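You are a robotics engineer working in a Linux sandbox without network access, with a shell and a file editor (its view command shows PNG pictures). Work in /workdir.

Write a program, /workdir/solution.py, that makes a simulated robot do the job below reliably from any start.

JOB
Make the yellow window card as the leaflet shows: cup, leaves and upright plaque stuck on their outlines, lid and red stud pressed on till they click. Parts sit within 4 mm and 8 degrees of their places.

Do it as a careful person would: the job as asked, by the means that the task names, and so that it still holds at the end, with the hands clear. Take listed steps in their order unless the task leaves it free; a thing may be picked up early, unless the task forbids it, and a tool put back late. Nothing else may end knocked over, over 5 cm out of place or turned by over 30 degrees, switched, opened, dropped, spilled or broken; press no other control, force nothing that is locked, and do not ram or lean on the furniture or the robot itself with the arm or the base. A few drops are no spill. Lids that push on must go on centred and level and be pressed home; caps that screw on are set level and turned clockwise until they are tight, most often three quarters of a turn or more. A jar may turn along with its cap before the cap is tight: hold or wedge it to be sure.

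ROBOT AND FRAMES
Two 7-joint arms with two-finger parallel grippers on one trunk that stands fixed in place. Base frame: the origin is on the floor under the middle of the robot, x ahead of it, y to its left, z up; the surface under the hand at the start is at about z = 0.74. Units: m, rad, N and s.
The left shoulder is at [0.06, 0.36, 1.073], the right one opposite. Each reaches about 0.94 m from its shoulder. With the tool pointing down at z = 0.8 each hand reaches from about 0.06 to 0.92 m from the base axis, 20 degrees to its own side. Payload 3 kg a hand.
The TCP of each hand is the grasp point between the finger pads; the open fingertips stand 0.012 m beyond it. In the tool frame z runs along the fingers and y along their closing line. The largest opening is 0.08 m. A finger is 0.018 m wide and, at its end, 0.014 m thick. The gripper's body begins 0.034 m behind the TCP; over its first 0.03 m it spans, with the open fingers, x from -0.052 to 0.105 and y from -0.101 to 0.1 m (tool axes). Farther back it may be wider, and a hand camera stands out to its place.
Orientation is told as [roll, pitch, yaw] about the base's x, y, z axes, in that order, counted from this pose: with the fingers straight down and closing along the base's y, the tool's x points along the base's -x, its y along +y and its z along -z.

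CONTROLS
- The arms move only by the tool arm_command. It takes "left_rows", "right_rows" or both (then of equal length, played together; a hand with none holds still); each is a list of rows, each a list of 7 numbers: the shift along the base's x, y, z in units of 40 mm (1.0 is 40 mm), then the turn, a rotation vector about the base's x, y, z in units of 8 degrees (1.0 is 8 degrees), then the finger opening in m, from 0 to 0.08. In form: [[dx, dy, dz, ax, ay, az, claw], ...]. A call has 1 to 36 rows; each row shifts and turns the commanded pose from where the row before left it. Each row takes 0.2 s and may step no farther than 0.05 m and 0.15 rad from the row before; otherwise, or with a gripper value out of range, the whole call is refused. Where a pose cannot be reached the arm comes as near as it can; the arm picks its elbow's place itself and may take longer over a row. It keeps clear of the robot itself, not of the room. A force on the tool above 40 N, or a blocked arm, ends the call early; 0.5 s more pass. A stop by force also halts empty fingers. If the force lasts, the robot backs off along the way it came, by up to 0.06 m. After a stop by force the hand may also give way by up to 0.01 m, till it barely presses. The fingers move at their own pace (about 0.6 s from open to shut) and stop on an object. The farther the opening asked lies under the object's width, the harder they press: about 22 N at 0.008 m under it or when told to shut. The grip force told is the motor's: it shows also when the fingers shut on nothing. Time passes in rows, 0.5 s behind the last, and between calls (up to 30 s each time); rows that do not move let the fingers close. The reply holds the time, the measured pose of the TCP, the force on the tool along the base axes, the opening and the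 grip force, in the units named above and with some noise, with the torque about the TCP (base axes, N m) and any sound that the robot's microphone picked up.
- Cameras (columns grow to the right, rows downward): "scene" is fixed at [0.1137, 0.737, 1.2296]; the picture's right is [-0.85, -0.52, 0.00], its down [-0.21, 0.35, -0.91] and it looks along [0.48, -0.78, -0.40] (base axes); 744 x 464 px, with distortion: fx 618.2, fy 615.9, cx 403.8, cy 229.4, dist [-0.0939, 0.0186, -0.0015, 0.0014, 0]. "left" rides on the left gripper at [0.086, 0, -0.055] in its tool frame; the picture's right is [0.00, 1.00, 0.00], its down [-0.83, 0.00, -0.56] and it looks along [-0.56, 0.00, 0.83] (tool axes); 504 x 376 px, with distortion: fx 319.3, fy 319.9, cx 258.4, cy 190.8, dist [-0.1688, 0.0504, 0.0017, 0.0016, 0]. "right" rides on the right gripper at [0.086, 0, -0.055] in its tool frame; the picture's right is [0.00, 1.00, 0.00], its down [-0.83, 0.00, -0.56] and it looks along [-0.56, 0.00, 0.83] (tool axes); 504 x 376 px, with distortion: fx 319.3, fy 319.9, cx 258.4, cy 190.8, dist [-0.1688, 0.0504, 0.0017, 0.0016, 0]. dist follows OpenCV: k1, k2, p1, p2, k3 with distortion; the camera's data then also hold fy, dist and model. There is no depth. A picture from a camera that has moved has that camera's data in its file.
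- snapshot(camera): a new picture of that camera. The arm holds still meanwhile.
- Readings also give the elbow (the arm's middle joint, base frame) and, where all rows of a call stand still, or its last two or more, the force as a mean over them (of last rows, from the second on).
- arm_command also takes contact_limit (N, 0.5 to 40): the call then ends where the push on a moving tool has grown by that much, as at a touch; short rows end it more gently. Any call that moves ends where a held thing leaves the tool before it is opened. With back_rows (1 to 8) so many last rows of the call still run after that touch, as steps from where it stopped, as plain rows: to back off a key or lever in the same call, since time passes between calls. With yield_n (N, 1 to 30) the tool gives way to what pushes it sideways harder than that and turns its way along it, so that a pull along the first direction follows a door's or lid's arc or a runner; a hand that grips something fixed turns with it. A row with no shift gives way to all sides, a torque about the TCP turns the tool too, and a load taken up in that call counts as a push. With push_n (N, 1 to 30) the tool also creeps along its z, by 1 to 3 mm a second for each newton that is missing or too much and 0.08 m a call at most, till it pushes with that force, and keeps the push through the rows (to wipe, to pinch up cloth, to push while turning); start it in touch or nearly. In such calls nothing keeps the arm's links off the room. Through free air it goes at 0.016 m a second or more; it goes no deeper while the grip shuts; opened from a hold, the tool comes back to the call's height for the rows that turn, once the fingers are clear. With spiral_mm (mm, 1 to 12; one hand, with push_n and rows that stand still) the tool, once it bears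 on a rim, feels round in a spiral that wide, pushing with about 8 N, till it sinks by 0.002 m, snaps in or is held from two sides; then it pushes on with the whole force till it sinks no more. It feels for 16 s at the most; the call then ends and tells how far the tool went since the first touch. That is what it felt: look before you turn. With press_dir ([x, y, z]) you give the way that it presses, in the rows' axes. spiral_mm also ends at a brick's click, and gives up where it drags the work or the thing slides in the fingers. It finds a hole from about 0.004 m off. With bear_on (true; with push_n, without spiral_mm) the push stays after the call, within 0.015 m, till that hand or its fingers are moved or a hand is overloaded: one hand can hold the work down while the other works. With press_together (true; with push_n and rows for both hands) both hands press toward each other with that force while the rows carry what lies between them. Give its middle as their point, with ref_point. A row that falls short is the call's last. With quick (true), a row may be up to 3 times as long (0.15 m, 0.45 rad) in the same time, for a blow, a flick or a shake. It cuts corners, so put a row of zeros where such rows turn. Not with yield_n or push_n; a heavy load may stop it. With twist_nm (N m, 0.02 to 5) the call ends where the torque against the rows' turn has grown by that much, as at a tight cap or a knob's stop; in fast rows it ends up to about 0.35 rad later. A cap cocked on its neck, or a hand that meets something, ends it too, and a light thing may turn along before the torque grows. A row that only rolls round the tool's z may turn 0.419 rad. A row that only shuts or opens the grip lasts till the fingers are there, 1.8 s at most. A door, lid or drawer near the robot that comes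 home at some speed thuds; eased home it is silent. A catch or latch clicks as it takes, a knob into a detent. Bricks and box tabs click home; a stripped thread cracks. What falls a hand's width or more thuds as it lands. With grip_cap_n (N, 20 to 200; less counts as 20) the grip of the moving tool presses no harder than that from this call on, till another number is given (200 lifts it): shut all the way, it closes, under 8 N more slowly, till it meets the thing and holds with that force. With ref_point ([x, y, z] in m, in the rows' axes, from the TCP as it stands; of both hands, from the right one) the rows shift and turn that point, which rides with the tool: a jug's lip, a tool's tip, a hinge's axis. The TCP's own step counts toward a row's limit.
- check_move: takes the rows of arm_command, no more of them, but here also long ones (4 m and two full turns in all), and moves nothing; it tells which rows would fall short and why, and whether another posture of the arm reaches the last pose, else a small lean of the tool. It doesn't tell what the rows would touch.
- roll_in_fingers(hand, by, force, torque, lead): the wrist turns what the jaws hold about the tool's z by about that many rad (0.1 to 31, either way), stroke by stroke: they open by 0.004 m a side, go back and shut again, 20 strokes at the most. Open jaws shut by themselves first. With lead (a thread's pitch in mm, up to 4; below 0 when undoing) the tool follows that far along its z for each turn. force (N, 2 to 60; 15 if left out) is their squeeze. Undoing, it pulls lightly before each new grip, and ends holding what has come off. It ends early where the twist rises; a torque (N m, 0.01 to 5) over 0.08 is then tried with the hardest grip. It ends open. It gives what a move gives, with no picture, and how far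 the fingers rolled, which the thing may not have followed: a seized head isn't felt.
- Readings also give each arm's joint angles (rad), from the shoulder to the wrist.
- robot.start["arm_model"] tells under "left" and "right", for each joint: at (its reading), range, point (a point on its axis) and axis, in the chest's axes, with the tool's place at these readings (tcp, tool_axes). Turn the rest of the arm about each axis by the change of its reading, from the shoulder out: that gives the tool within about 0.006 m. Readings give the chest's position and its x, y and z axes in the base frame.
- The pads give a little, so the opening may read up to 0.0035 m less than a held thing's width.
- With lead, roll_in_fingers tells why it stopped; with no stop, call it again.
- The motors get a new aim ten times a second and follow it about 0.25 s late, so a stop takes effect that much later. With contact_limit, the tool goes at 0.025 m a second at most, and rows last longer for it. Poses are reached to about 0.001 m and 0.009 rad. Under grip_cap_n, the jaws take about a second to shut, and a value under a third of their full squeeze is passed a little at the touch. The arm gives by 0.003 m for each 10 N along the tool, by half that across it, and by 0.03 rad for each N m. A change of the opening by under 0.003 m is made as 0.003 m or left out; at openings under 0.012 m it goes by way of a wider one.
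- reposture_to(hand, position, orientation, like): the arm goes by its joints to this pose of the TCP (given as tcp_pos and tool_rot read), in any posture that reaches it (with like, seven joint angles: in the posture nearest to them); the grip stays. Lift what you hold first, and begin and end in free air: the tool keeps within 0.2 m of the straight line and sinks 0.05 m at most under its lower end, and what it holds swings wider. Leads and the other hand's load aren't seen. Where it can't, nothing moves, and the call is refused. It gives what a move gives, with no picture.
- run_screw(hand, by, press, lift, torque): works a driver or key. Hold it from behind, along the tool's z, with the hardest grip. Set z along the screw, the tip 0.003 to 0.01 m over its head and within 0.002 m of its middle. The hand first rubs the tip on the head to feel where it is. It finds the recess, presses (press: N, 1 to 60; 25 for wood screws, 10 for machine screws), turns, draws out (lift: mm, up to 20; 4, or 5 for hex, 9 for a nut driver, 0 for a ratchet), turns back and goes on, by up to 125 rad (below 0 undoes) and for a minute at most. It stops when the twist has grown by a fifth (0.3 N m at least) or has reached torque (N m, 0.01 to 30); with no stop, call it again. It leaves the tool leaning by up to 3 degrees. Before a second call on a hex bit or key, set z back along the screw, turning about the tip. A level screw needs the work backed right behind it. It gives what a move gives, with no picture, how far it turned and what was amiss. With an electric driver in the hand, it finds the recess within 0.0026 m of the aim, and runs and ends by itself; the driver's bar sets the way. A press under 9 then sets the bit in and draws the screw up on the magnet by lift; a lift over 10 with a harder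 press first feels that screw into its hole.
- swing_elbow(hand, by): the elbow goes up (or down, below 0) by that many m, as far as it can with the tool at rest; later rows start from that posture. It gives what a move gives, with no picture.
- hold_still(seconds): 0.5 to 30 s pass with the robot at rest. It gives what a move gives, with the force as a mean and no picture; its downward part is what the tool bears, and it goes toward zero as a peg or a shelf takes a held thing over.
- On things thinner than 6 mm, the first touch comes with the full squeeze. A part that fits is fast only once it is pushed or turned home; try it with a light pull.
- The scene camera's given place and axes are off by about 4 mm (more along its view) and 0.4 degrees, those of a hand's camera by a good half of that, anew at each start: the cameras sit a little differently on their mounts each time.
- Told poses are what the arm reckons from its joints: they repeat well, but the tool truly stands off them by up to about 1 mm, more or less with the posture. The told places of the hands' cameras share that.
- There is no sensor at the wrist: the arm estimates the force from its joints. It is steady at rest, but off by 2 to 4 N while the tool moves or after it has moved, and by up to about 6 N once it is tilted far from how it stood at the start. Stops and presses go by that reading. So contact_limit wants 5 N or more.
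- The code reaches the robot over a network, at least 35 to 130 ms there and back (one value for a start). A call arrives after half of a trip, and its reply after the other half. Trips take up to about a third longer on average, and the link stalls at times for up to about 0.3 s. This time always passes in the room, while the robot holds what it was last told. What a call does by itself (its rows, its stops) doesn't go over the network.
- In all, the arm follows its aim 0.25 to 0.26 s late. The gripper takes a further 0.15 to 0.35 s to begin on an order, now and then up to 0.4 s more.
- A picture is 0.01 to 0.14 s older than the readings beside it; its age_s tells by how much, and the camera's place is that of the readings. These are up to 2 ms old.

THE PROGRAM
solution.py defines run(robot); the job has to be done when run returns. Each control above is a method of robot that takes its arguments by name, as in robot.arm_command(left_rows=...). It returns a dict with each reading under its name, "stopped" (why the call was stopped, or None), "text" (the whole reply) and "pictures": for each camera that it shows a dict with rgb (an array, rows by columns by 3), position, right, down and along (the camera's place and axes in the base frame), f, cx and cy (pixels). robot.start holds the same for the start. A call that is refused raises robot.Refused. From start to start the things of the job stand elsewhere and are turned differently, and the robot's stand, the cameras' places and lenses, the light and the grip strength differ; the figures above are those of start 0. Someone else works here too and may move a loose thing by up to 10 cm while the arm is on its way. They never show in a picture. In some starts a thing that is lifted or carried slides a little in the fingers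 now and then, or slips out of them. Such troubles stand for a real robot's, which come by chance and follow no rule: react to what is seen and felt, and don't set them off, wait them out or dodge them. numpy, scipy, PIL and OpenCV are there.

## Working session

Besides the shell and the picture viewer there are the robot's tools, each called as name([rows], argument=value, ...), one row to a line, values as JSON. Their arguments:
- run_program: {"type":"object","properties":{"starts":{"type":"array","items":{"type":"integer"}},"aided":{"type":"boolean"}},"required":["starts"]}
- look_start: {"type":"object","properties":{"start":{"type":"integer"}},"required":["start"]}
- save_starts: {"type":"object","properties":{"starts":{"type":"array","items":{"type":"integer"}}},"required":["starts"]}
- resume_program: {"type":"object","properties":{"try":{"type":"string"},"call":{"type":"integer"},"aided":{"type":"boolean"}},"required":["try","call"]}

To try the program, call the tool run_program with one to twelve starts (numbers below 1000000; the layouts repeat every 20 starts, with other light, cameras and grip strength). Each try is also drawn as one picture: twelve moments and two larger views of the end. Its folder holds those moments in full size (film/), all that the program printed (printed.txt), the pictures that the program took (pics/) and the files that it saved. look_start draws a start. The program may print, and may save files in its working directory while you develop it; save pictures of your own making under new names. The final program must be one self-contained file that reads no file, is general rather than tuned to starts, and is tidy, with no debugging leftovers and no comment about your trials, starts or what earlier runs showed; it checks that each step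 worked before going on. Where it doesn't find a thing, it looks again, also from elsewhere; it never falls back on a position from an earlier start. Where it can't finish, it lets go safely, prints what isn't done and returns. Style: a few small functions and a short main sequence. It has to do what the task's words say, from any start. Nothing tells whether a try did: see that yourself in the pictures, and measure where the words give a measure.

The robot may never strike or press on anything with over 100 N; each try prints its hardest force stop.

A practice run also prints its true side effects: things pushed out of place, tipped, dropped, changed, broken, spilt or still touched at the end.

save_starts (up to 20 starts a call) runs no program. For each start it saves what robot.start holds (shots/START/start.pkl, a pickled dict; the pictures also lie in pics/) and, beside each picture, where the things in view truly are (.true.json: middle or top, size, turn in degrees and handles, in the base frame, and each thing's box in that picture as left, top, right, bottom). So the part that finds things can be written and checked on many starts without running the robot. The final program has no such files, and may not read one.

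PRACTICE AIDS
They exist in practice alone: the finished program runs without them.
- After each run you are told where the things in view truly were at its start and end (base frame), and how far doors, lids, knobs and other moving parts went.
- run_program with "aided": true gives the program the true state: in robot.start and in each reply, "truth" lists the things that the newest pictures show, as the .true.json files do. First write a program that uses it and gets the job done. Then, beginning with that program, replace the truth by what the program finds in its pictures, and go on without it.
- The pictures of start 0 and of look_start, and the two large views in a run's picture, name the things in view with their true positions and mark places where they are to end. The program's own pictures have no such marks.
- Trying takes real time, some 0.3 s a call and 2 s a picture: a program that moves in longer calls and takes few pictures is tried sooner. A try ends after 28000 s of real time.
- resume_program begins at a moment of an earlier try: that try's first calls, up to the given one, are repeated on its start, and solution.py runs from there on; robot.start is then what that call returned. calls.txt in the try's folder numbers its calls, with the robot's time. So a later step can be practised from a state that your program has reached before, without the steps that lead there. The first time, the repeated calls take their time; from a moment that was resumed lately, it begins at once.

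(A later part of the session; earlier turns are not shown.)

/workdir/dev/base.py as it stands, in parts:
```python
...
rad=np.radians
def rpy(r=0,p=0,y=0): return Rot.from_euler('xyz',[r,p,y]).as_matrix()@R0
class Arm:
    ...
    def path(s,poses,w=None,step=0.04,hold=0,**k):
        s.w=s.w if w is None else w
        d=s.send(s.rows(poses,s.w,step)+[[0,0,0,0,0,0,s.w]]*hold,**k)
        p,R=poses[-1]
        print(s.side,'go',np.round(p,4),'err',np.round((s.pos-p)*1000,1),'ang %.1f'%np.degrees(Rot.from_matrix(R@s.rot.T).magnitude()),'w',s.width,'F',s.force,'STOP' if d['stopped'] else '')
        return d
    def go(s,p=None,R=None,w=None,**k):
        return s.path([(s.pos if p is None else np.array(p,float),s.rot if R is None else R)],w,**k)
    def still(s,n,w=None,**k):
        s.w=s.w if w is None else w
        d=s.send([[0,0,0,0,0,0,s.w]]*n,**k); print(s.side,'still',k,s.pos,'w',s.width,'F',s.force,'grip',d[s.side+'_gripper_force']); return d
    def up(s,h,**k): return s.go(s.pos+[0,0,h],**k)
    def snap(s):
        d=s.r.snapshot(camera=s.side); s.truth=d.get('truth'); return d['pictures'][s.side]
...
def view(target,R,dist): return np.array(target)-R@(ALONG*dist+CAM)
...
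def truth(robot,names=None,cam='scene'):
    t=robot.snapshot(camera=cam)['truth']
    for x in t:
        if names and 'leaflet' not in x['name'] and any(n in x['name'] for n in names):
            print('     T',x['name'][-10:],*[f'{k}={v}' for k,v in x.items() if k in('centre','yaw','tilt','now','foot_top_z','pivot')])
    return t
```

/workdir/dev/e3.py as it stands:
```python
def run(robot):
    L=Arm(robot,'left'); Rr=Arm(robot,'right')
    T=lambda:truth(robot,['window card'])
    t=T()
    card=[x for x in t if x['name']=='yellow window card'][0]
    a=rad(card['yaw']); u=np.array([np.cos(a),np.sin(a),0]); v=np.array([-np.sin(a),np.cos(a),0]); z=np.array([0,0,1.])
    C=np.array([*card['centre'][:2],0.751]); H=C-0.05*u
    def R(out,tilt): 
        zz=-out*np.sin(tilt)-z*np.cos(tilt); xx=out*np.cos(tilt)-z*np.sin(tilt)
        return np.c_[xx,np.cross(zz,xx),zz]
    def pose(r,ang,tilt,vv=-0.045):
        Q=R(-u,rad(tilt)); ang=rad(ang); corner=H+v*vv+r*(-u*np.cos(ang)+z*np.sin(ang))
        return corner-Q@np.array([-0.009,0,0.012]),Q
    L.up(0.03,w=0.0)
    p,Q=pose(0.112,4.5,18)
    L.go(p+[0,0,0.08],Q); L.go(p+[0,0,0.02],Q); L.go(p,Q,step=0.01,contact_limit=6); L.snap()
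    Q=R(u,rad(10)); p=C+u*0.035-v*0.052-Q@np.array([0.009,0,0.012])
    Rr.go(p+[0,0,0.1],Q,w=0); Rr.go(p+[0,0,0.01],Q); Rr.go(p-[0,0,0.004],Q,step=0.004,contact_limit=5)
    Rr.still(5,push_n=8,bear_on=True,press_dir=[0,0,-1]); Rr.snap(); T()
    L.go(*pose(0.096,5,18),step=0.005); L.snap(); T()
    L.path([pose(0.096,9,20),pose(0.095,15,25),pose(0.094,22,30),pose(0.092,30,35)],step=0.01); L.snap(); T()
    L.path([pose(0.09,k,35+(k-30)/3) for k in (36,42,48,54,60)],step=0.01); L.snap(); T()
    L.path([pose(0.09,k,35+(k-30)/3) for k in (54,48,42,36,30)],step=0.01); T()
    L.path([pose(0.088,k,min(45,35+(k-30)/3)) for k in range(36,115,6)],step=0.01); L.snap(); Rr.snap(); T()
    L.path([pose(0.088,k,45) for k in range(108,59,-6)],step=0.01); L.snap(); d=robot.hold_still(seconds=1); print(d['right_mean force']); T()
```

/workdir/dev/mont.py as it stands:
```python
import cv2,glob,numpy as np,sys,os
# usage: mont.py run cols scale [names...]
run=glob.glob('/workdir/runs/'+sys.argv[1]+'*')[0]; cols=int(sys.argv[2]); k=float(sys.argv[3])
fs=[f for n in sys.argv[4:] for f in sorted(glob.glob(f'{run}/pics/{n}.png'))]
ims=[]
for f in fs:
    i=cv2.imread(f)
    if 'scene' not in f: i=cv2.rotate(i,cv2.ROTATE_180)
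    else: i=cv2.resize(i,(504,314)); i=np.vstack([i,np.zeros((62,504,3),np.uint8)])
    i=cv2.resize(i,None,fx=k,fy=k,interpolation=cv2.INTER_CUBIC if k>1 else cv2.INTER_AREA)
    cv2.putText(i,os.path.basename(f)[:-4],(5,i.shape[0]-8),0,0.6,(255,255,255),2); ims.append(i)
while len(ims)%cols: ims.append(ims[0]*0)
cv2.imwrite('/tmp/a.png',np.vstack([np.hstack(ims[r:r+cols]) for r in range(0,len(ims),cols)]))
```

View /tmp/a.png

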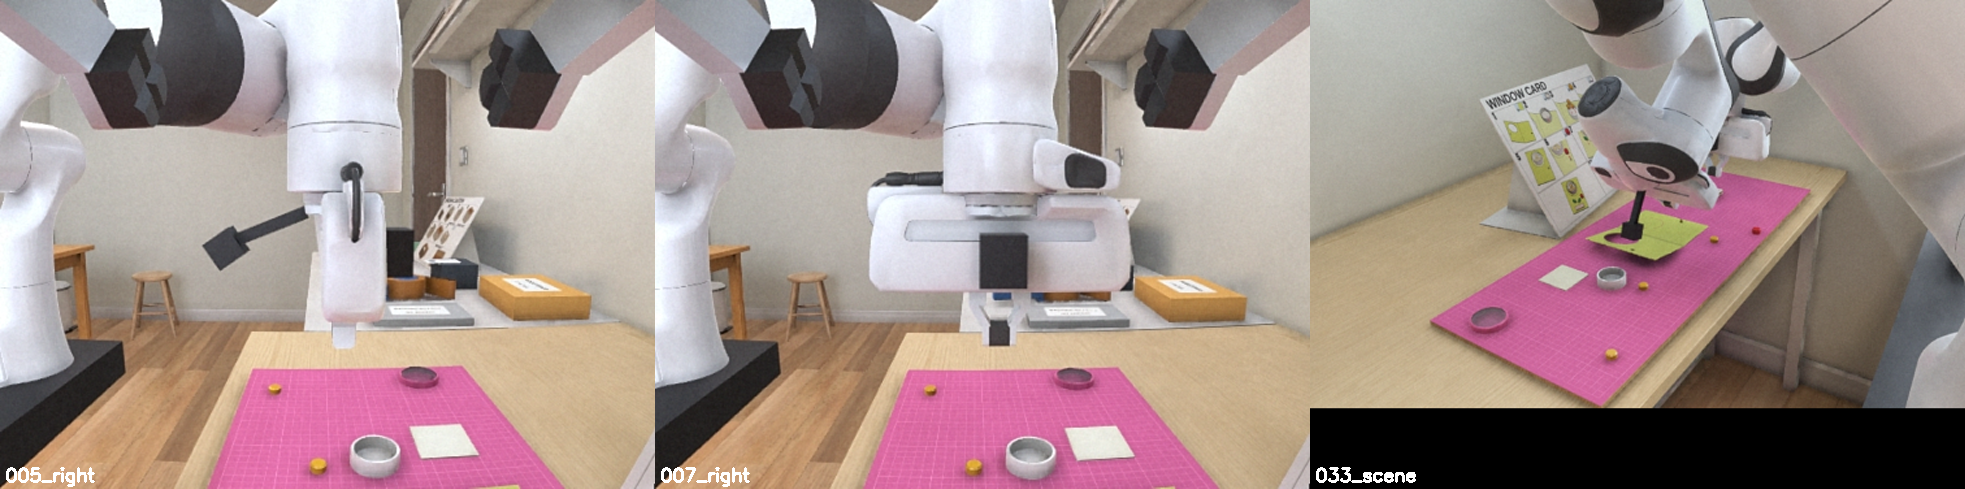

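```bash
cd /workdir; python3 - <<'E'
s=open('dev/e3.py').read()
s=s[:s.index("    L.go(*pose(0.096,5,18)")].replace('vv=-0.045','vv=-0.058').replace('; L.snap()','').replace('u*0.035-v*0.052','u*0.038-v*0.010+v*0.0').replace('v*0.010+v*0.0','v*0.045')
s+='''    L.go(*pose(0.096,5,18),step=0.005)
    L.path([pose(*k) for k in [(0.096,9,20),(0.095,15,25),(0.094,22,30),(0.092,30,35),(0.09,45,40),(0.088,60,45),(0.086,75,45),(0.084,90,45),(0.078,100,45)]],step=0.012); T()
    L.path([pose(*k) for k in [(0.06,110,45),(0.042,120,38),(0.03,130,30)]],step=0.008,hold=3); print(L.d['left_mean force'],L.d['right_mean force']); L.snap(); Rr.snap(); T()
    Rr.go(Rr.pos+u*0.01+z*0.012,step=0.004); T()
    Rr.go(Rr.pos+u*0.08+z*0.06); T()
    L.path([pose(*k) for k in [(0.03,140,28),(0.03,150,25),(0.03,160,22)]],step=0.004,hold=3);  print(L.d['left_mean force']); L.snap(); T()
    p,Q=pose(0.03,180,20)
    L.go(p+Q@[-0.009,0,0]*0+z*0.006,Q,step=0.004,hold=3);  print(L.d['left_mean force']); L.snap(); T()
    L.go(p,Q,step=0.002,contact_limit=6); print(L.pos); L.snap(); T()
'''
open('dev/e3.py','w').write(s)
E
cat dev/base.py dev/e3.py > solution.py
```

```text
(no output)
```

resume_program(try="006_start0", call=51, aided=true)

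```text
start 0: the program crashed; ended at 101 s after 15 calls; force stops 1, the hardest at 40 N; side effects: wcard is still touched; wcard cover is still touched; picture: runs/010_start0/film.png
truly, at the start (base frame, m): yellow window card middle [0.62, -0.085, 0.754], turned -90.0 degrees; shaker cup middle [0.584, 0.134, 0.758], turned -61.0 degrees; gold shaker bead middle [0.506, -0.082, 0.754], turned -30.0 degrees; gold shaker bead middle [0.529, 0.123, 0.754], turned -92.0 degrees; gold shaker bead middle [0.472, 0.286, 0.754], turned 14.0 degrees; stick-on leaf middle [0.68, -0.235, 0.761], turned -90.0 degrees; stick-on leaf middle [0.68, -0.305, 0.761], turned -90.0 degrees; stick-on plaque middle [0.6, -0.27, 0.761], turned -90.0 degrees; shaker lid middle [0.67, 0.319, 0.755], turned 59.0 degrees; red press stud middle [0.453, -0.159, 0.755], turned 50.0 degrees; yellow window card cover middle [0.611, 0.014, 0.76], turned to 11.0 degrees (shut 180.0, open 0.0); pink project board middle [0.59, -0.035, 0.749], turned -90.0 degrees; window card leaflet middle [0.905, -0.137, 0.873], turned -79.0 degrees
truly, at the end (base frame, m): yellow window card middle [0.627, -0.11, 0.754], turned -84.0 degrees; shaker cup middle [0.657, -0.107, 0.76], turned -54.0 degrees; gold shaker bead middle [0.668, -0.108, 0.759], turned -25.0 degrees; gold shaker bead middle [0.65, -0.101, 0.759], turned -86.0 degrees; gold shaker bead middle [0.543, 0.293, 0.754], turned 30.0 degrees; shaker lid middle [0.657, -0.107, 0.765], turned 64.0 degrees; red press stud middle [0.453, -0.159, 0.755], turned 50.0 degrees; yellow window card cover middle [0.613, -0.062, 0.801], turned to 91.0 degrees (shut 180.0, open 0.0); pink project board middle [0.59, -0.035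, 0.749], turned -90.0 degrees; window card leaflet middle [0.905, -0.137, 0.873], turned -79.0 degrees
truly, parts that move: yellow window card cover turns from 180 (shut) to 0 (open) degrees: 11 at the start, 11 to 101.7 on the way, 91 at the end
     T indow card centre=[0.622, -0.095, 0.754] yaw=-91.0 tilt=0 foot_top_z=[0.75, 0.758]
     T card cover centre=[0.615, 0.004, 0.761] pivot=[0.623, -0.045, 0.751] now=12.1
left go [ 0.6492 -0.0849  0.8579] err [ 0.5 -0.7  1. ] ang 0.1 w 0.0 F [-0.1  0.6  0.2] 
left go [0.567  0.0799 0.8484] err [-0.5 -0.3 -0.3] ang 0.2 w 0.0 F [1.8 0.1 0.9] 
left go [0.567  0.0799 0.7884] err [0.1 0.2 0.2] ang 0.2 w 0.0 F [ 2.1 -0.4  1.3] 
left go [0.567  0.0799 0.7684] err [ 0.3 -0.6  0.2] ang 0.2 w 0.0 F [ 0.2 -0.1  1.4] 
right go [ 0.5765 -0.1254  0.8644] err [-0.2  0.7  0.7] ang 0.1 w 0.0 F [-0.1 -1.3  2.5] 
right go [ 0.5765 -0.1254  0.7744] err [-0.2  0.3 -0.1] ang 0.1 w 0.0 F [0.1 2.  2. ] 
right go [ 0.5765 -0.1254  0.7604] err [-0.3 -0.9  4.5] ang 0.1 w 0.0 F [-0.3  1.5  1.6] STOP
right still {'push_n': 8, 'bear_on': True, 'press_dir': [0, 0, -1]} [ 0.5767 -0.1261  0.7648] w 0.0 F [-1.8  1.3  7.6] grip 17.5
     T indow card centre=[0.623, -0.095, 0.754] yaw=-91.0 tilt=0 foot_top_z=[0.75, 0.758]
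     T card cover centre=[0.615, 0.005, 0.761] pivot=[0.623, -0.045, 0.752] now=12.1
left go [0.5668 0.0639 0.768 ] err [-0.3  0.7 -0.2] ang 0.2 w 0.0 F [ 0.8  0.3 -0.1] 
left go [ 0.5649 -0.0427  0.8299] err [ 1.1 -0.2 -0.1] ang 0.2 w 0.0 F [2.8 0.4 1.2] 
     T indow card centre=[0.623, -0.095, 0.754] yaw=-91.0 tilt=0 foot_top_z=[0.75, 0.758]
     T card cover centre=[0.615, -0.054, 0.801] pivot=[0.624, -0.045, 0.752] now=101.7
left go [ 0.5648 -0.0495  0.7799] err [-0.5 -0.1 18.2] ang 9.2 w 0.0 F [ 0.5 -0.1  1.1] STOP
Traceback (most recent call last):
  File "solution.py", line 71, in run
    L.path([pose(*k) for k in [(0.06,110,45),(0.042,120,38),(0.03,130,30)]],step=0.008,hold=3); print(L.d['left_mean force'],L.d['right_mean force']); L.snap(); Rr.snap(); T()
                                                                                                      ~~~^^^^^^^^^^^^^^^^^^^
KeyError: 'left_mean force'
```

```bash
cd /workdir; ls runs/010_start0/film; python3 -c "
import cv2
i=cv2.imread('runs/010_start0/film.png');print(i.shape);cv2.imwrite('/tmp/a.png',i[-i.shape[0]*2//5:])"
```

```text
00_77s.png
01_79s.png
02_79s.png
03_85s.png
04_85s.png
05_90s.png
06_90s.png
07_94s.png
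08_94s.png
09_99s.png
10_99s.png
11_101s.png
(1000, 1280, 3)
```

View /tmp/a.png

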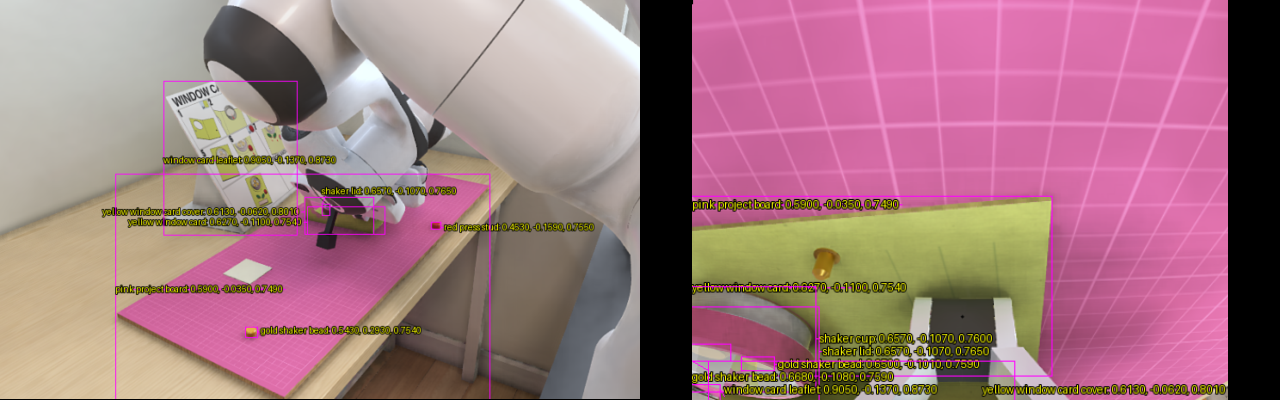

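```bash
cd /workdir; python3 - <<'E'
s=open('dev/e3.py').read()
s=s[:s.index("    L.go(*pose(0.096,5,18)")].replace('vv=-0.058','vv=-0.05')
s+='''    L.go(*pose(0.096,5,18),step=0.005)
    L.path([pose(*k) for k in [(0.096,9,20),(0.095,15,25),(0.094,22,30),(0.092,30,35),(0.09,45,40),(0.088,60,45),(0.088,75,45),(0.088,90,45),(0.088,100,45),(0.088,110,45)]],step=0.012); T()
    L.path([pose(*k) for k in [(0.088,120,45),(0.088,126,45)]],step=0.008,hold=3,contact_limit=10); L.snap(); Rr.snap(); T()
    Rr.go(Rr.pos+u*0.005+z*0.015,step=0.004); T()
    Rr.go(Rr.pos+u*0.08+z*0.06); T()
    L.path([pose(*k) for k in [(0.088,140,38),(0.088,150,32),(0.088,160,26)]],step=0.008,hold=3);  print(L.d.get('left_mean force')); L.snap(); T()
    p,Q=pose(0.088,180,15)
    L.go(p+z*0.012,Q,step=0.006,hold=3);  print(L.d.get('left_mean force')); L.snap(); T()
    L.go(p,Q,step=0.002,contact_limit=6); print(L.pos); L.snap(); T()
    robot.hold_still(seconds=3)
    L.path([pose(*k) for k in [(0.088,170,20),(0.088,160,26)]],step=0.008,hold=3); T()
    L.path([pose(*k) for k in [(0.088,150,32),(0.088,140,38)]],step=0.008,hold=3); T()
    L.path([pose(*k) for k in [(0.088,130,45),(0.088,120,45)]],step=0.008,hold=3); T()
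    L.path([pose(*k) for k in [(0.088,110,45),(0.088,100,45),(0.088,90,45)]],step=0.008,hold=3); T()
'''
open('dev/e3.py','w').write(s)
E
cat dev/base.py dev/e3.py > solution.py
```

```text
(no output)
```

resume_program(try="006_start0", call=51, aided=true)

```text
start 0: the program ran to its end; ended at 124 s after 40 calls; force stops 0; side effects: none; picture: runs/011_start0/film.png
truly, at the start (base frame, m): yellow window card middle [0.62, -0.085, 0.754], turned -90.0 degrees; shaker cup middle [0.584, 0.134, 0.758], turned -61.0 degrees; gold shaker bead middle [0.506, -0.082, 0.754], turned -30.0 degrees; gold shaker bead middle [0.529, 0.123, 0.754], turned -92.0 degrees; gold shaker bead middle [0.472, 0.286, 0.754], turned 14.0 degrees; stick-on leaf middle [0.68, -0.235, 0.761], turned -90.0 degrees; stick-on leaf middle [0.68, -0.305, 0.761], turned -90.0 degrees; stick-on plaque middle [0.6, -0.27, 0.761], turned -90.0 degrees; shaker lid middle [0.67, 0.319, 0.755], turned 59.0 degrees; red press stud middle [0.453, -0.159, 0.755], turned 50.0 degrees; yellow window card cover middle [0.611, 0.014, 0.76], turned to 11.0 degrees (shut 180.0, open 0.0); pink project board middle [0.59, -0.035, 0.749], turned -90.0 degrees; window card leaflet middle [0.905, -0.137, 0.873], turned -79.0 degrees
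truly, at the end (base frame, m): yellow window card middle [0.661, -0.17, 0.754], turned -78.0 degrees; shaker cup middle [0.691, -0.164, 0.76], turned -48.0 degrees; gold shaker bead middle [0.703, -0.163, 0.759], turned -19.0 degrees; gold shaker bead middle [0.684, -0.158, 0.759], turned -82.0 degrees; gold shaker bead middle [0.543, 0.293, 0.754], turned 30.0 degrees; stick-on leaf middle [0.68, -0.235, 0.761], turned -90.0 degrees; stick-on plaque middle [0.6, -0.27, 0.761], turned -90.0 degrees; shaker lid middle [0.691, -0.164, 0.765], turned 70.0 degrees; red press stud middle [0.453, -0.159, 0.755], turned 50.0 degrees; pink project board middle [0.59, -0.035, 0.749], turned -90.0 degrees; yellow window card cover middle [0.638, -0.1, 0.796], turned to 62.9 degrees (shut 180.0, open 0.0); window card leaflet middle [0.905, -0.137, 0.873], turned -79.0 degrees
truly, parts that move: yellow window card cover turns from 180 (shut) to 0 (open) degrees: 11 at the start, 11 to 115.8 on the way, 62.9 at the end
ntre=[0.616, -0.067, 0.797] pivot=[0.625, -0.046, 0.751] now=115.8
right go [ 0.5769 -0.1311  0.78  ] err [-0.1  0.2 -3.8] ang 0.2 w 0.0 F [-0.8  3.4  2. ] 
     T indow card centre=[0.623, -0.097, 0.754] yaw=-91.0 tilt=0 foot_top_z=[0.75, 0.758]
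     T card cover centre=[0.615, -0.068, 0.797] pivot=[0.624, -0.047, 0.751] now=115.2
right go [ 0.5754 -0.2109  0.8362] err [-0.7  0.1  0.4] ang 0.1 w 0.0 F [0.7 1.3 2.3] 
     T indow card centre=[0.639, -0.136, 0.754] yaw=-73.0 tilt=0 foot_top_z=[0.75, 0.758]
     T card cover centre=[0.613, -0.081, 0.8] pivot=[0.624, -0.088, 0.751] now=79.0
left go [ 0.5717 -0.1135  0.7879] err [ 0.1 -1.4  2.4] ang 0.3 w 0.0 F [ 0.3 -0.8  4.9] 
[0.63, -1.14, 5.22]
     T indow card centre=[0.657, -0.167, 0.754] yaw=-75.0 tilt=0 foot_top_z=[0.75, 0.758]
     T card cover centre=[0.636, -0.122, 0.801] pivot=[0.644, -0.119, 0.751] now=92.1
left go [ 0.5716 -0.1203  0.7723] err [ 4.1 -5.4 16.6] ang 1.8 w 0.0 F [ 2.9 -5.2 27.7] 
[3.15, -5.01, 28.14]
     T indow card centre=[0.656, -0.167, 0.755] yaw=-75.0 tilt=1 foot_top_z=[0.75, 0.759]
     T card cover centre=[0.639, -0.136, 0.8] pivot=[0.643, -0.119, 0.753] now=107.8
left go [ 0.5716 -0.1203  0.7603] err [-1.3  1.8  4.2] ang 0.6 w 0.0 F [0.7 1.2 1. ] STOP
[ 0.5703 -0.1185  0.7645]
     T indow card centre=[0.656, -0.166, 0.754] yaw=-74.0 tilt=0 foot_top_z=[0.75, 0.758]
     T card cover centre=[0.638, -0.136, 0.799] pivot=[0.642, -0.118, 0.751] now=109.3
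left go [ 0.5717 -0.1135  0.7879] err [-0.8 -0.2 -0.4] ang 0.2 w 0.0 F [ 0.  -0.2  1.6] 
     T indow card centre=[0.658, -0.168, 0.763] yaw=-74.0 tilt=11 foot_top_z=[0.75, 0.776]
     T card cover centre=[0.637, -0.125, 0.82] pivot=[0.644, -0.12, 0.77] now=83.8
left go [ 0.572  -0.0971  0.8115] err [ 0.3 -0.   0.2] ang 0.4 w 0.0 F [0.4 0.2 0.4] 
     T indow card centre=[0.661, -0.17, 0.754] yaw=-78.0 tilt=0 foot_top_z=[0.75, 0.758]
     T card cover centre=[0.639, -0.109, 0.799] pivot=[0.651, -0.121, 0.751] now=74.2
left go [ 0.5724 -0.0733  0.8293] err [-0.1 -0.  -0.2] ang 0.4 w 0.0 F [1.1 0.5 1.2] 
     T indow card centre=[0.661, -0.17, 0.754] yaw=-78.0 tilt=0 foot_top_z=[0.75, 0.758]
     T card cover centre=[0.638, -0.1, 0.796] pivot=[0.651, -0.121, 0.751] now=62.9
left go [ 0.5731 -0.0293  0.8411] err [-0.1 -0.   0.3] ang 0.3 w 0.0 F [1.1 0.9 0.5] 
     T indow card centre=[0.661, -0.17, 0.754] yaw=-78.0 tilt=0 foot_top_z=[0.75, 0.758]
     T card cover centre=[0.638, -0.1, 0.796] pivot=[0.651, -0.121, 0.751] now=62.9
```

```bash
cd /workdir; cat > dev/e3.py <<'E'
def run(robot):
    L=Arm(robot,'left'); Rr=Arm(robot,'right')
    T=lambda:truth(robot,['window card'])
    t=T()
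    card=[x for x in t if x['name']=='yellow window card'][0]
    a=rad(card['yaw']); u=np.array([np.cos(a),np.sin(a),0]); v=np.array([-np.sin(a),np.cos(a),0]); z=np.array([0,0,1.])
    C=np.array([*card['centre'][:2],0.7513]); H=C-0.05*u
    def R(out,tilt): 
        zz=-out*np.sin(tilt)-z*np.cos(tilt); xx=out*np.cos(tilt)-z*np.sin(tilt)
        return np.c_[xx,np.cross(zz,xx),zz]
    def pose(r,ang,tilt,vv=-0.063):
        Q=R(-u,rad(tilt)); ang=rad(ang); corner=H+v*vv+r*(-u*np.cos(ang)+z*np.sin(ang))
        return corner-Q@np.array([-0.009,0,0.012]),Q
    L.up(0.03,w=0.0)
    p,Q=pose(0.112,4.5,18)
    L.go(p+[0,0,0.08],Q); L.go(p+[0,0,0.02],Q); L.go(p,Q,step=0.01,contact_limit=6)
    Q=R(u,rad(17)); s=np.sign(Q[:,1]@v); Q=Rot.from_rotvec(np.cross(z,v)*rad(3)).as_matrix()@Q
    p=C+u*0.042-v*0.054-Q@np.array([0.009,s*0.054,0.012])
    Rr.go(p+[0,0,0.1],Q,w=0.08); Rr.go(p+[0,0,0.01],Q); Rr.go(p-[0,0,0.004],Q,step=0.004,contact_limit=5); print(p,Rr.pos)
    Rr.still(5,push_n=15,bear_on=True,press_dir=[0,0,-1]); Rr.snap(); T()
    L.go(*pose(0.096,5,18),step=0.005)
    L.path([pose(*k) for k in [(0.096,9,20),(0.095,15,25),(0.094,22,30),(0.092,30,35),(0.09,45,40),(0.088,60,45),(0.088,75,45),(0.088,90,45),(0.086,100,45)]],step=0.012); T()
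    for k in [(0.078,110,45),(0.064,120,40),(0.052,130,34),(0.042,140,27)]:
        L.go(*pose(*k),step=0.005,hold=3,contact_limit=12); T()
    L.snap()
    Rr.go(Rr.pos+u*0.005+z*0.015,step=0.004); T()
    Rr.go(Rr.pos+u*0.08+z*0.06); T()
    L.path([pose(*k) for k in [(0.042,150,22)]],step=0.003,hold=3);  print(L.d.get('left_mean force')); T()
    L.path([pose(*k) for k in [(0.042,160,20)]],step=0.003,hold=3);  print(L.d.get('left_mean force')); T()
    p,Q=pose(0.042,180,20)
    L.go(p+z*0.009,Q,step=0.003,hold=3);  print(L.d.get('left_mean force'));  T()
    L.go(p+z*0.006,Q,step=0.002,hold=3);  print(L.d.get('left_mean force')); L.snap(); T()
    L.go(p+z*0.004,Q,step=0.002,hold=3);  print(L.d.get('left_mean force')); T()
    L.up(0.03,step=0.004); T()
E
cat dev/base.py dev/e3.py > solution.py
```

```text
(no output)
```

resume_program(try="006_start0", call=51, aided=true)

```text
start 0: the program ran to its end; ended at 123 s after 40 calls; force stops 0; side effects: wcard cover is still touched; picture: runs/012_start0/film.png
truly, at the start (base frame, m): yellow window card middle [0.62, -0.085, 0.754], turned -90.0 degrees; shaker cup middle [0.584, 0.134, 0.758], turned -61.0 degrees; gold shaker bead middle [0.506, -0.082, 0.754], turned -30.0 degrees; gold shaker bead middle [0.529, 0.123, 0.754], turned -92.0 degrees; gold shaker bead middle [0.472, 0.286, 0.754], turned 14.0 degrees; stick-on leaf middle [0.68, -0.235, 0.761], turned -90.0 degrees; stick-on leaf middle [0.68, -0.305, 0.761], turned -90.0 degrees; stick-on plaque middle [0.6, -0.27, 0.761], turned -90.0 degrees; shaker lid middle [0.67, 0.319, 0.755], turned 59.0 degrees; red press stud middle [0.453, -0.159, 0.755], turned 50.0 degrees; yellow window card cover middle [0.611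, 0.014, 0.76], turned to 11.0 degrees (shut 180.0, open 0.0); pink project board middle [0.59, -0.035, 0.749], turned -90.0 degrees; window card leaflet middle [0.905, -0.137, 0.873], turned -79.0 degrees
truly, at the end (base frame, m): yellow window card middle [0.625, -0.109, 0.754], turned -85.0 degrees; shaker cup middle [0.655, -0.107, 0.76], turned -55.0 degrees; gold shaker bead middle [0.665, -0.105, 0.759], turned -25.0 degrees; gold shaker bead middle [0.647, -0.099, 0.759], turned -87.0 degrees; gold shaker bead middle [0.543, 0.293, 0.754], turned 30.0 degrees; stick-on leaf middle [0.68, -0.235, 0.761], turned -90.0 degrees; stick-on leaf middle [0.68, -0.305, 0.761], turned -90.0 degrees; stick-on plaque middle [0.6, -0.27, 0.761], turned -90.0 degrees; shaker lid middle [0.655, -0.107, 0.765], turned 64.0 degrees; red press stud middle [0.453, -0.159, 0.755], turned 50.0 degrees; yellow window card cover middle [0.614, -0.089, 0.792], turned to 126.4 degrees (shut 180.0, open 0.0); pink project board middle [0.59, -0.035, 0.749], turned -90.0 degrees; window card leaflet middle [0.905, -0.137, 0.873], turned -79.0 degrees
truly, parts that move: yellow window card cover turns from 180 (shut) to 0 (open) degrees: 11 at the start, 11 to 180.1 on the way, 126.4 at the end
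44, 0.752] now=133.7
left go [ 0.5596 -0.0626  0.7849] err [ 0.3 -0.4  0.3] ang 0.2 w 0.0 F [-0.3  1.   3.1] 
     T indow card centre=[0.624, -0.094, 0.754] yaw=-91.0 tilt=0 foot_top_z=[0.75, 0.758]
     T card cover centre=[0.615, -0.084, 0.782] pivot=[0.625, -0.044, 0.752] now=143.8
right go [ 0.5153 -0.1354  0.7815] err [-0.8  0.2 -6. ] ang 1.1 w 0.0799 F [1.7 1.6 0.7] 
     T indow card centre=[0.623, -0.096, 0.754] yaw=-91.0 tilt=0 foot_top_z=[0.75, 0.758]
     T card cover centre=[0.615, -0.085, 0.782] pivot=[0.624, -0.046, 0.751] now=142.7
right go [ 0.5131 -0.2152  0.8355] err [-0.3 -0.   0.5] ang 0.1 w 0.0799 F [0.8 1.4 0.9] 
     T indow card centre=[0.623, -0.097, 0.754] yaw=-90.0 tilt=0 foot_top_z=[0.75, 0.758]
     T card cover centre=[0.614, -0.085, 0.784] pivot=[0.623, -0.047, 0.751] now=140.9
left go [ 0.5595 -0.0674  0.7801] err [ 0.1  0.  -0.5] ang 0.3 w 0.0 F [ 1.  -0.2  2. ] 
[1.72, 0.28, 1.71]
     T indow card centre=[0.623, -0.099, 0.754] yaw=-90.0 tilt=0 foot_top_z=[0.75, 0.758]
     T card cover centre=[0.614, -0.092, 0.777] pivot=[0.623, -0.049, 0.751] now=150.1
left go [ 0.5594 -0.0708  0.7739] err [-0.4  0.4 -0.1] ang 0.3 w 0.0 F [1.3 0.9 2.6] 
[1.28, 0.61, 2.83]
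     T indow card centre=[0.622, -0.1, 0.754] yaw=-89.0 tilt=0 foot_top_z=[0.75, 0.758]
     T card cover centre=[0.614, -0.097, 0.769] pivot=[0.622, -0.05, 0.751] now=159.8
left go [ 0.5594 -0.0733  0.7685] err [-0.3 -0.1 -0.1] ang 0.5 w 0.0 F [1.2 1.9 3.6] 
[1.36, 1.98, 3.67]
     T indow card centre=[0.623, -0.101, 0.754] yaw=-89.0 tilt=0 foot_top_z=[0.75, 0.758]
     T card cover centre=[0.614, -0.101, 0.754] pivot=[0.622, -0.051, 0.751] now=177.7
left go [ 0.5594 -0.0733  0.7655] err [ 0.  -0.4  1.8] ang 0.5 w 0.0 F [1.6 1.3 7.3] 
[1.53, 1.31, 7.38]
     T indow card centre=[0.623, -0.101, 0.754] yaw=-89.0 tilt=0 foot_top_z=[0.75, 0.758]
     T card cover centre=[0.614, -0.101, 0.752] pivot=[0.622, -0.051, 0.751] now=180.1
left go [ 0.5594 -0.0733  0.7635] err [ 0.9 -0.7  3.7] ang 0.4 w 0.0 F [ 0.5  1.4 14.3] 
[0.05, 2.05, 14.43]
     T indow card centre=[0.624, -0.102, 0.754] yaw=-89.0 tilt=0 foot_top_z=[0.75, 0.758]
     T card cover centre=[0.615, -0.102, 0.752] pivot=[0.623, -0.052, 0.751] now=180.1
left go [ 0.5603 -0.074   0.7972] err [-0.5  1.  -5. ] ang 0.2 w 0.0 F [-0.3  0.4  0.8] 
     T indow card centre=[0.625, -0.109, 0.754] yaw=-85.0 tilt=0 foot_top_z=[0.75, 0.758]
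     T card cover centre=[0.614, -0.089, 0.792] pivot=[0.62, -0.059, 0.751] now=126.3
```

```bash
cd /workdir; cut -c1-150 runs/012_start0/printed.txt | sed 's/T card cover centre=\[[^]]*\]/ cover/; s/foot_top.*//' | paste -sd'\n' | head -44
```

```text
     T indow card centre=[0.622, -0.095, 0.754] yaw=-91.0 tilt=0 
      cover pivot=[0.623, -0.045, 0.751] now=12.1
left go [ 0.6492 -0.0849  0.8579] err [ 1.  -0.6  0.5] ang 0.1 w 0.0 F [0.  0.1 0.2] 
left go [0.562  0.08   0.8487] err [-0.7  0.3  0.7] ang 0.4 w 0.0 F [1.6 0.3 0.9] 
left go [0.562  0.08   0.7887] err [ 0.1 -1.1  0.3] ang 0.2 w 0.0 F [ 1.5 -0.6  2. ] 
left go [0.562  0.08   0.7687] err [ 0.6  0.3 -0.1] ang 0.5 w 0.0 F [ 0.6 -0.3  1.7] 
right go [ 0.5142 -0.13    0.8682] err [-1.1  0.1  0.8] ang 0.3 w 0.0799 F [ 0.6 -1.7  3.1] 
right go [ 0.5142 -0.13    0.7782] err [ 0.5 -0.2 -0.1] ang 0.1 w 0.0799 F [0.3 2.3 2. ] 
right go [ 0.5142 -0.13    0.7642] err [ 0.8 -1.   4. ] ang 0.2 w 0.0799 F [-0.9  2.1  2.5] STOP
[ 0.5142 -0.13    0.7682] [ 0.515  -0.131   0.7682]
right still {'push_n': 15, 'bear_on': True, 'press_dir': [0, 0, -1]} [ 0.5154 -0.1304  0.7665] w 0.0795 F [-2.   2.2 13.3] grip 0.0
     T indow card centre=[0.622, -0.094, 0.754] yaw=-91.0 tilt=0 
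      cover pivot=[0.623, -0.044, 0.752] now=11.9
left go [0.5618 0.064  0.7683] err [ 0.2  0.9 -0.2] ang 0.3 w 0.0 F [0.5 0.1 0.4] 
left go [ 0.5599 -0.044   0.8381] err [-0.4 -0.6 -1.1] ang 0.4 w 0.0 F [ 2.9 -0.5  0.9] 
     T indow card centre=[0.623, -0.094, 0.754] yaw=-91.0 tilt=0 
      cover pivot=[0.624, -0.044, 0.752] now=102.7
left go [ 0.5597 -0.0557  0.8267] err [-0.4  0.   0.5] ang 0.1 w 0.0 F [1.9 0.5 3.2] 
     T indow card centre=[0.623, -0.094, 0.754] yaw=-91.0 tilt=0 
      cover pivot=[0.624, -0.044, 0.752] now=112.3
left go [ 0.5596 -0.0613  0.8101] err [0.2 0.2 0.4] ang 0.2 w 0.0 F [2.  0.6 1.2] 
     T indow card centre=[0.624, -0.094, 0.754] yaw=-91.0 tilt=0 
      cover pivot=[0.625, -0.044, 0.752] now=122.6
left go [ 0.5595 -0.0632  0.7961] err [-0.5 -0.  -0.7] ang 0.3 w 0.0 F [1.  0.  2.2] 
     T indow card centre=[0.624, -0.094, 0.754] yaw=-91.0 tilt=0 
      cover pivot=[0.625, -0.044, 0.752] now=133.7
left go [ 0.5596 -0.0626  0.7849] err [ 0.3 -0.4  0.3] ang 0.2 w 0.0 F [-0.3  1.   3.1] 
     T indow card centre=[0.624, -0.094, 0.754] yaw=-91.0 tilt=0 
      cover pivot=[0.625, -0.044, 0.752] now=143.8
right go [ 0.5153 -0.1354  0.7815] err [-0.8  0.2 -6. ] ang 1.1 w 0.0799 F [1.7 1.6 0.7] 
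     T indow card centre=[0.623, -0.096, 0.754] yaw=-91.0 tilt=0 
      cover pivot=[0.624, -0.046, 0.751] now=142.7
right go [ 0.5131 -0.2152  0.8355] err [-0.3 -0.   0.5] ang 0.1 w 0.0799 F [0.8 1.4 0.9] 
     T indow card centre=[0.623, -0.097, 0.754] yaw=-90.0 tilt=0 
      cover pivot=[0.623, -0.047, 0.751] now=140.9
left go [ 0.5595 -0.0674  0.7801] err [ 0.1  0.  -0.5] ang 0.3 w 0.0 F [ 1.  -0.2  2. ] 
[1.72, 0.28, 1.71]
     T indow card centre=[0.623, -0.099, 0.754] yaw=-90.0 tilt=0 
      cover pivot=[0.623, -0.049, 0.751] now=150.1
left go [ 0.5594 -0.0708  0.7739] err [-0.4  0.4 -0.1] ang 0.3 w 0.0 F [1.3 0.9 2.6] 
[1.28, 0.61, 2.83]
     T indow card centre=[0.622, -0.1, 0.754] yaw=-89.0 tilt=0 
      cover pivot=[0.622, -0.05, 0.751] now=159.8
left go [ 0.5594 -0.0733  0.7685] err [-0.3 -0.1 -0.1] ang 0.5 w 0.0 F [1.2 1.9 3.6] 
```

```bash
cd /workdir; tail -12 runs/012_start0/calls.txt; cat > dev/e5.py <<'E'
def run(robot):
    L=Arm(robot,'left'); Rr=Arm(robot,'right')
    T=lambda:truth(robot,['window card','stud'])
    t=T()
    card=[x for x in t if x['name']=='yellow window card'][0]
    a=rad(card['yaw']); u=np.array([np.cos(a),np.sin(a),0]); v=np.array([-np.sin(a),np.cos(a),0]); z=np.array([0,0,1.])
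    C=np.array([*card['centre'][:2],0.7526])
    def R(out,tilt): 
        zz=-out*np.sin(tilt)-z*np.cos(tilt); xx=out*np.cos(tilt)-z*np.sin(tilt)
        return np.c_[xx,np.cross(zz,xx),zz]
    Q=R(u,rad(12)); s=np.array([0.453,-0.159,0.756]); off=Q@[0,0,0.009]+[0,0,-0.001]
    Rr.go(s-off+[0,0,0.07]+u*0.05,Q,w=0.035); Rr.go(s-off+[0,0,0.03],Q); Rr.go(s-off,Q,step=0.008,contact_limit=6); Rr.still(2,w=0,grip_cap_n=30); Rr.up(0.05); Rr.snap(); T()
    post=C+u*0.038-v*0.020+z*0.006
    Rr.go(post-off+z*0.06+u*0.06,Q); Rr.go(post-off+z*0.04+u*0.01,Q); Rr.snap(); Rr.go(post-off+z*0.012,Q,step=0.01); Rr.snap(); print(L.d['left_wrist_force'],Rr.d['left_wrist_force'])
    Rr.go(post-off-z*0.004,Q,step=0.002,contact_limit=6); Rr.snap(); T()
    Rr.go(Rr.pos-z*0.015,Q,step=0.002,contact_limit=25); Rr.snap(); T()
    Rr.still(2,w=0.03); Rr.go(Rr.pos+z*0.04+u*0.01); T()
    L.go(L.pos+z*0.03-u*0.01,step=0.005); L.go(L.pos+z*0.1-u*0.2); T()
    Rr.go(view(C,rpy(),0.17)+[0,0,0.03],rpy(),w=0.08); Rr.go(view(C,rpy(),0.16),rpy()); Rr.snap()
E
cat dev/base.py dev/e5.py > solution.py
```

```text
80 113.0 s snapshot
81 114.9 s arm_command
82 115.0 s snapshot
83 116.9 s arm_command
84 117.0 s snapshot
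85 118.7 s arm_command
86 118.8 s snapshot
87 118.9 s snapshot
88 120.5 s arm_command
89 120.7 s snapshot
90 122.9 s arm_command
91 123.0 s snapshot
```

resume_program(try="012_start0", call=85, aided=true)

```text
start 0: the program ran to its end; ended at 147 s after 28 calls; force stops 0; side effects: none; picture: runs/013_start0/film.png
truly, at the start (base frame, m): yellow window card middle [0.62, -0.085, 0.754], turned -90.0 degrees; shaker cup middle [0.584, 0.134, 0.758], turned -61.0 degrees; gold shaker bead middle [0.506, -0.082, 0.754], turned -30.0 degrees; gold shaker bead middle [0.529, 0.123, 0.754], turned -92.0 degrees; gold shaker bead middle [0.472, 0.286, 0.754], turned 14.0 degrees; stick-on leaf middle [0.68, -0.235, 0.761], turned -90.0 degrees; stick-on leaf middle [0.68, -0.305, 0.761], turned -90.0 degrees; stick-on plaque middle [0.6, -0.27, 0.761], turned -90.0 degrees; shaker lid middle [0.67, 0.319, 0.755], turned 59.0 degrees; red press stud middle [0.453, -0.159, 0.755], turned 50.0 degrees; yellow window card cover middle [0.611, 0.014, 0.76], turned to 11.0 degrees (shut 180.0, open 0.0); pink project board middle [0.59, -0.035, 0.749], turned -90.0 degrees; window card leaflet middle [0.905, -0.137, 0.873], turned -79.0 degrees
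truly, at the end (base frame, m): yellow window card middle [0.624, -0.101, 0.754], turned -89.0 degrees; shaker cup middle [0.654, -0.101, 0.76], turned -59.0 degrees; gold shaker bead middle [0.664, -0.101, 0.759], turned -30.0 degrees; gold shaker bead middle [0.647, -0.093, 0.759], turned -91.0 degrees; gold shaker bead middle [0.543, 0.293, 0.754], turned 30.0 degrees; stick-on leaf middle [0.68, -0.235, 0.761], turned -90.0 degrees; stick-on leaf middle [0.68, -0.305, 0.761], turned -90.0 degrees; stick-on plaque middle [0.6, -0.27, 0.761], turned -90.0 degrees; shaker lid middle [0.654, -0.101, 0.765], turned 59.0 degrees; red press stud middle [0.605, -0.139, 0.758], turned 50.0 degrees; yellow window card cover middle [0.616, -0.101, 0.753], turned to 179.7 degrees (shut 180.0, open 0.0); pink project board middle [0.59, -0.035, 0.749], turned -90.0 degrees; window card leaflet middle [0.905, -0.137, 0.873], turned -79.0 degrees
truly, parts that move: yellow window card cover turns from 180 (shut) to 0 (open) degrees: 11 at the start, 11 to 180.1 on the way, 179.7 at the end
659] w 0.0162 F [1.  0.8 3.3] grip 22.2
right go [ 0.453  -0.1607  0.8159] err [-0.1 -0.6 -0.3] ang 0.1 w 0.0162 F [-0.5  1.9  1.2] 
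     T indow card centre=[0.623, -0.101, 0.754] yaw=-89.0 tilt=0 foot_top_z=[0.75, 0.758]
     T press stud centre=[0.453, -0.159, 0.805] yaw=50.0 tilt=0 foot_top_z=[0.8, 0.81]
     T card cover centre=[0.615, -0.101, 0.752] pivot=[0.623, -0.051, 0.751] now=180.1
right go [ 0.6047 -0.2012  0.8284] err [1.2 0.  0.5] ang 0.2 w 0.0162 F [0.1 1.5 0.9] 
right go [ 0.6039 -0.1512  0.8084] err [-0.9  0.1 -0.1] ang 0.1 w 0.0162 F [-0.9  2.   2.7] 
right go [ 0.6037 -0.1412  0.7804] err [ 0.1  0.2 -0.1] ang 0.2 w 0.0162 F [-0.2  2.1  2.8] 
[1.6, 1.3, 7.3] [1.5, 1.6, 6.5]
right go [ 0.6037 -0.1412  0.7644] err [0.3 0.8 5.8] ang 0.1 w 0.0162 F [0.4 1.7 5. ] STOP
     T indow card centre=[0.623, -0.101, 0.754] yaw=-89.0 tilt=0 foot_top_z=[0.75, 0.758]
     T press stud centre=[0.604, -0.138, 0.759] yaw=50.0 tilt=0 foot_top_z=[0.754, 0.764]
     T card cover centre=[0.615, -0.101, 0.752] pivot=[0.623, -0.051, 0.751] now=180.0
   >> heard: snap
right go [ 0.604  -0.1404  0.7552] err [ 0.3 -0.2 11.2] ang 0.4 w 0.0162 F [-1.2  1.1  8.3] STOP
     T indow card centre=[0.624, -0.101, 0.754] yaw=-89.0 tilt=0 foot_top_z=[0.75, 0.758]
     T press stud centre=[0.604, -0.139, 0.758] yaw=50.0 tilt=0 foot_top_z=[0.753, 0.763]
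     T card cover centre=[0.615, -0.101, 0.752] pivot=[0.623, -0.051, 0.751] now=180.1
right still {} [ 0.6042 -0.1406  0.7666] w 0.03 F [-1.4  1.7  3.6] grip 0.1
right go [ 0.6044 -0.1506  0.8066] err [-0.6 -0.4 -1.3] ang 0.5 w 0.0304 F [0.3 0.6 1.5] 
     T indow card centre=[0.625, -0.101, 0.754] yaw=-89.0 tilt=0 foot_top_z=[0.75, 0.758]
     T press stud centre=[0.605, -0.139, 0.758] yaw=50.0 tilt=0 foot_top_z=[0.753, 0.763]
     T card cover centre=[0.616, -0.101, 0.752] pivot=[0.624, -0.051, 0.751] now=179.9
left go [ 0.5592 -0.0635  0.7974] err [ 1.  -0.3  0.4] ang 0.1 w 0.0 F [ 1.1  1.2 -0.6] 
left go [0.5567 0.1362 0.8978] err [ 0.6 -0.6  0.9] ang 0.0 w 0.0 F [ 0.8  0.  -0.3] 
     T indow card centre=[0.624, -0.101, 0.754] yaw=-89.0 tilt=0 foot_top_z=[0.75, 0.758]
     T press stud centre=[0.605, -0.139, 0.758] yaw=50.0 tilt=0 foot_top_z=[0.753, 0.763]
     T card cover centre=[0.616, -0.101, 0.753] pivot=[0.624, -0.051, 0.751] now=179.7
right go [ 0.6135 -0.101   0.8683] err [-0.3 -0.7  0. ] ang 0.2 w 0.0799 F [-2.4  1.6  2.3] 
right go [ 0.6192 -0.101   0.83  ] err [-0.1  0.8  0.9] ang 0.2 w 0.0799 F [0.  1.9 2.9]
```

```bash
cd /workdir; python3 dev/mont.py 013 3 1.2 '*[1-9]*_right'; cut -c1-150 runs/013_start0/printed.txt | head -22
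```

```text
     T indow card centre=[0.623, -0.101, 0.754] yaw=-89.0 tilt=0 foot_top_z=[0.75, 0.758]
     T press stud centre=[0.453, -0.159, 0.755] yaw=50.0 tilt=0 foot_top_z=[0.75, 0.76]
     T card cover centre=[0.614, -0.101, 0.752] pivot=[0.622, -0.051, 0.751] now=180.1
right go [ 0.4539 -0.2109  0.8358] err [ 0.6 -0.   0.5] ang 0.3 w 0.0353 F [0.9 0.6 3.3] 
right go [ 0.453  -0.1609  0.7958] err [-0.4 -0.2 -0.3] ang 0.4 w 0.0353 F [-1.  -0.6  3.1] 
right go [ 0.453  -0.1609  0.7658] err [-0.   0.3 -0. ] ang 0.2 w 0.0353 F [0.9 0.8 3.3] 
right still {'grip_cap_n': 30} [ 0.453  -0.1607  0.7659] w 0.0162 F [1.  0.8 3.3] grip 22.2
right go [ 0.453  -0.1607  0.8159] err [-0.1 -0.6 -0.3] ang 0.1 w 0.0162 F [-0.5  1.9  1.2] 
     T indow card centre=[0.623, -0.101, 0.754] yaw=-89.0 tilt=0 foot_top_z=[0.75, 0.758]
     T press stud centre=[0.453, -0.159, 0.805] yaw=50.0 tilt=0 foot_top_z=[0.8, 0.81]
     T card cover centre=[0.615, -0.101, 0.752] pivot=[0.623, -0.051, 0.751] now=180.1
right go [ 0.6047 -0.2012  0.8284] err [1.2 0.  0.5] ang 0.2 w 0.0162 F [0.1 1.5 0.9] 
right go [ 0.6039 -0.1512  0.8084] err [-0.9  0.1 -0.1] ang 0.1 w 0.0162 F [-0.9  2.   2.7] 
right go [ 0.6037 -0.1412  0.7804] err [ 0.1  0.2 -0.1] ang 0.2 w 0.0162 F [-0.2  2.1  2.8] 
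[1.6, 1.3, 7.3] [1.5, 1.6, 6.5]
right go [ 0.6037 -0.1412  0.7644] err [0.3 0.8 5.8] ang 0.1 w 0.0162 F [0.4 1.7 5. ] STOP
     T indow card centre=[0.623, -0.101, 0.754] yaw=-89.0 tilt=0 foot_top_z=[0.75, 0.758]
     T press stud centre=[0.604, -0.138, 0.759] yaw=50.0 tilt=0 foot_top_z=[0.754, 0.764]
     T card cover centre=[0.615, -0.101, 0.752] pivot=[0.623, -0.051, 0.751] now=180.0
   >> heard: snap
right go [ 0.604  -0.1404  0.7552] err [ 0.3 -0.2 11.2] ang 0.4 w 0.0162 F [-1.2  1.1  8.3] STOP
     T indow card centre=[0.624, -0.101, 0.754] yaw=-89.0 tilt=0 foot_top_z=[0.75, 0.758]
```

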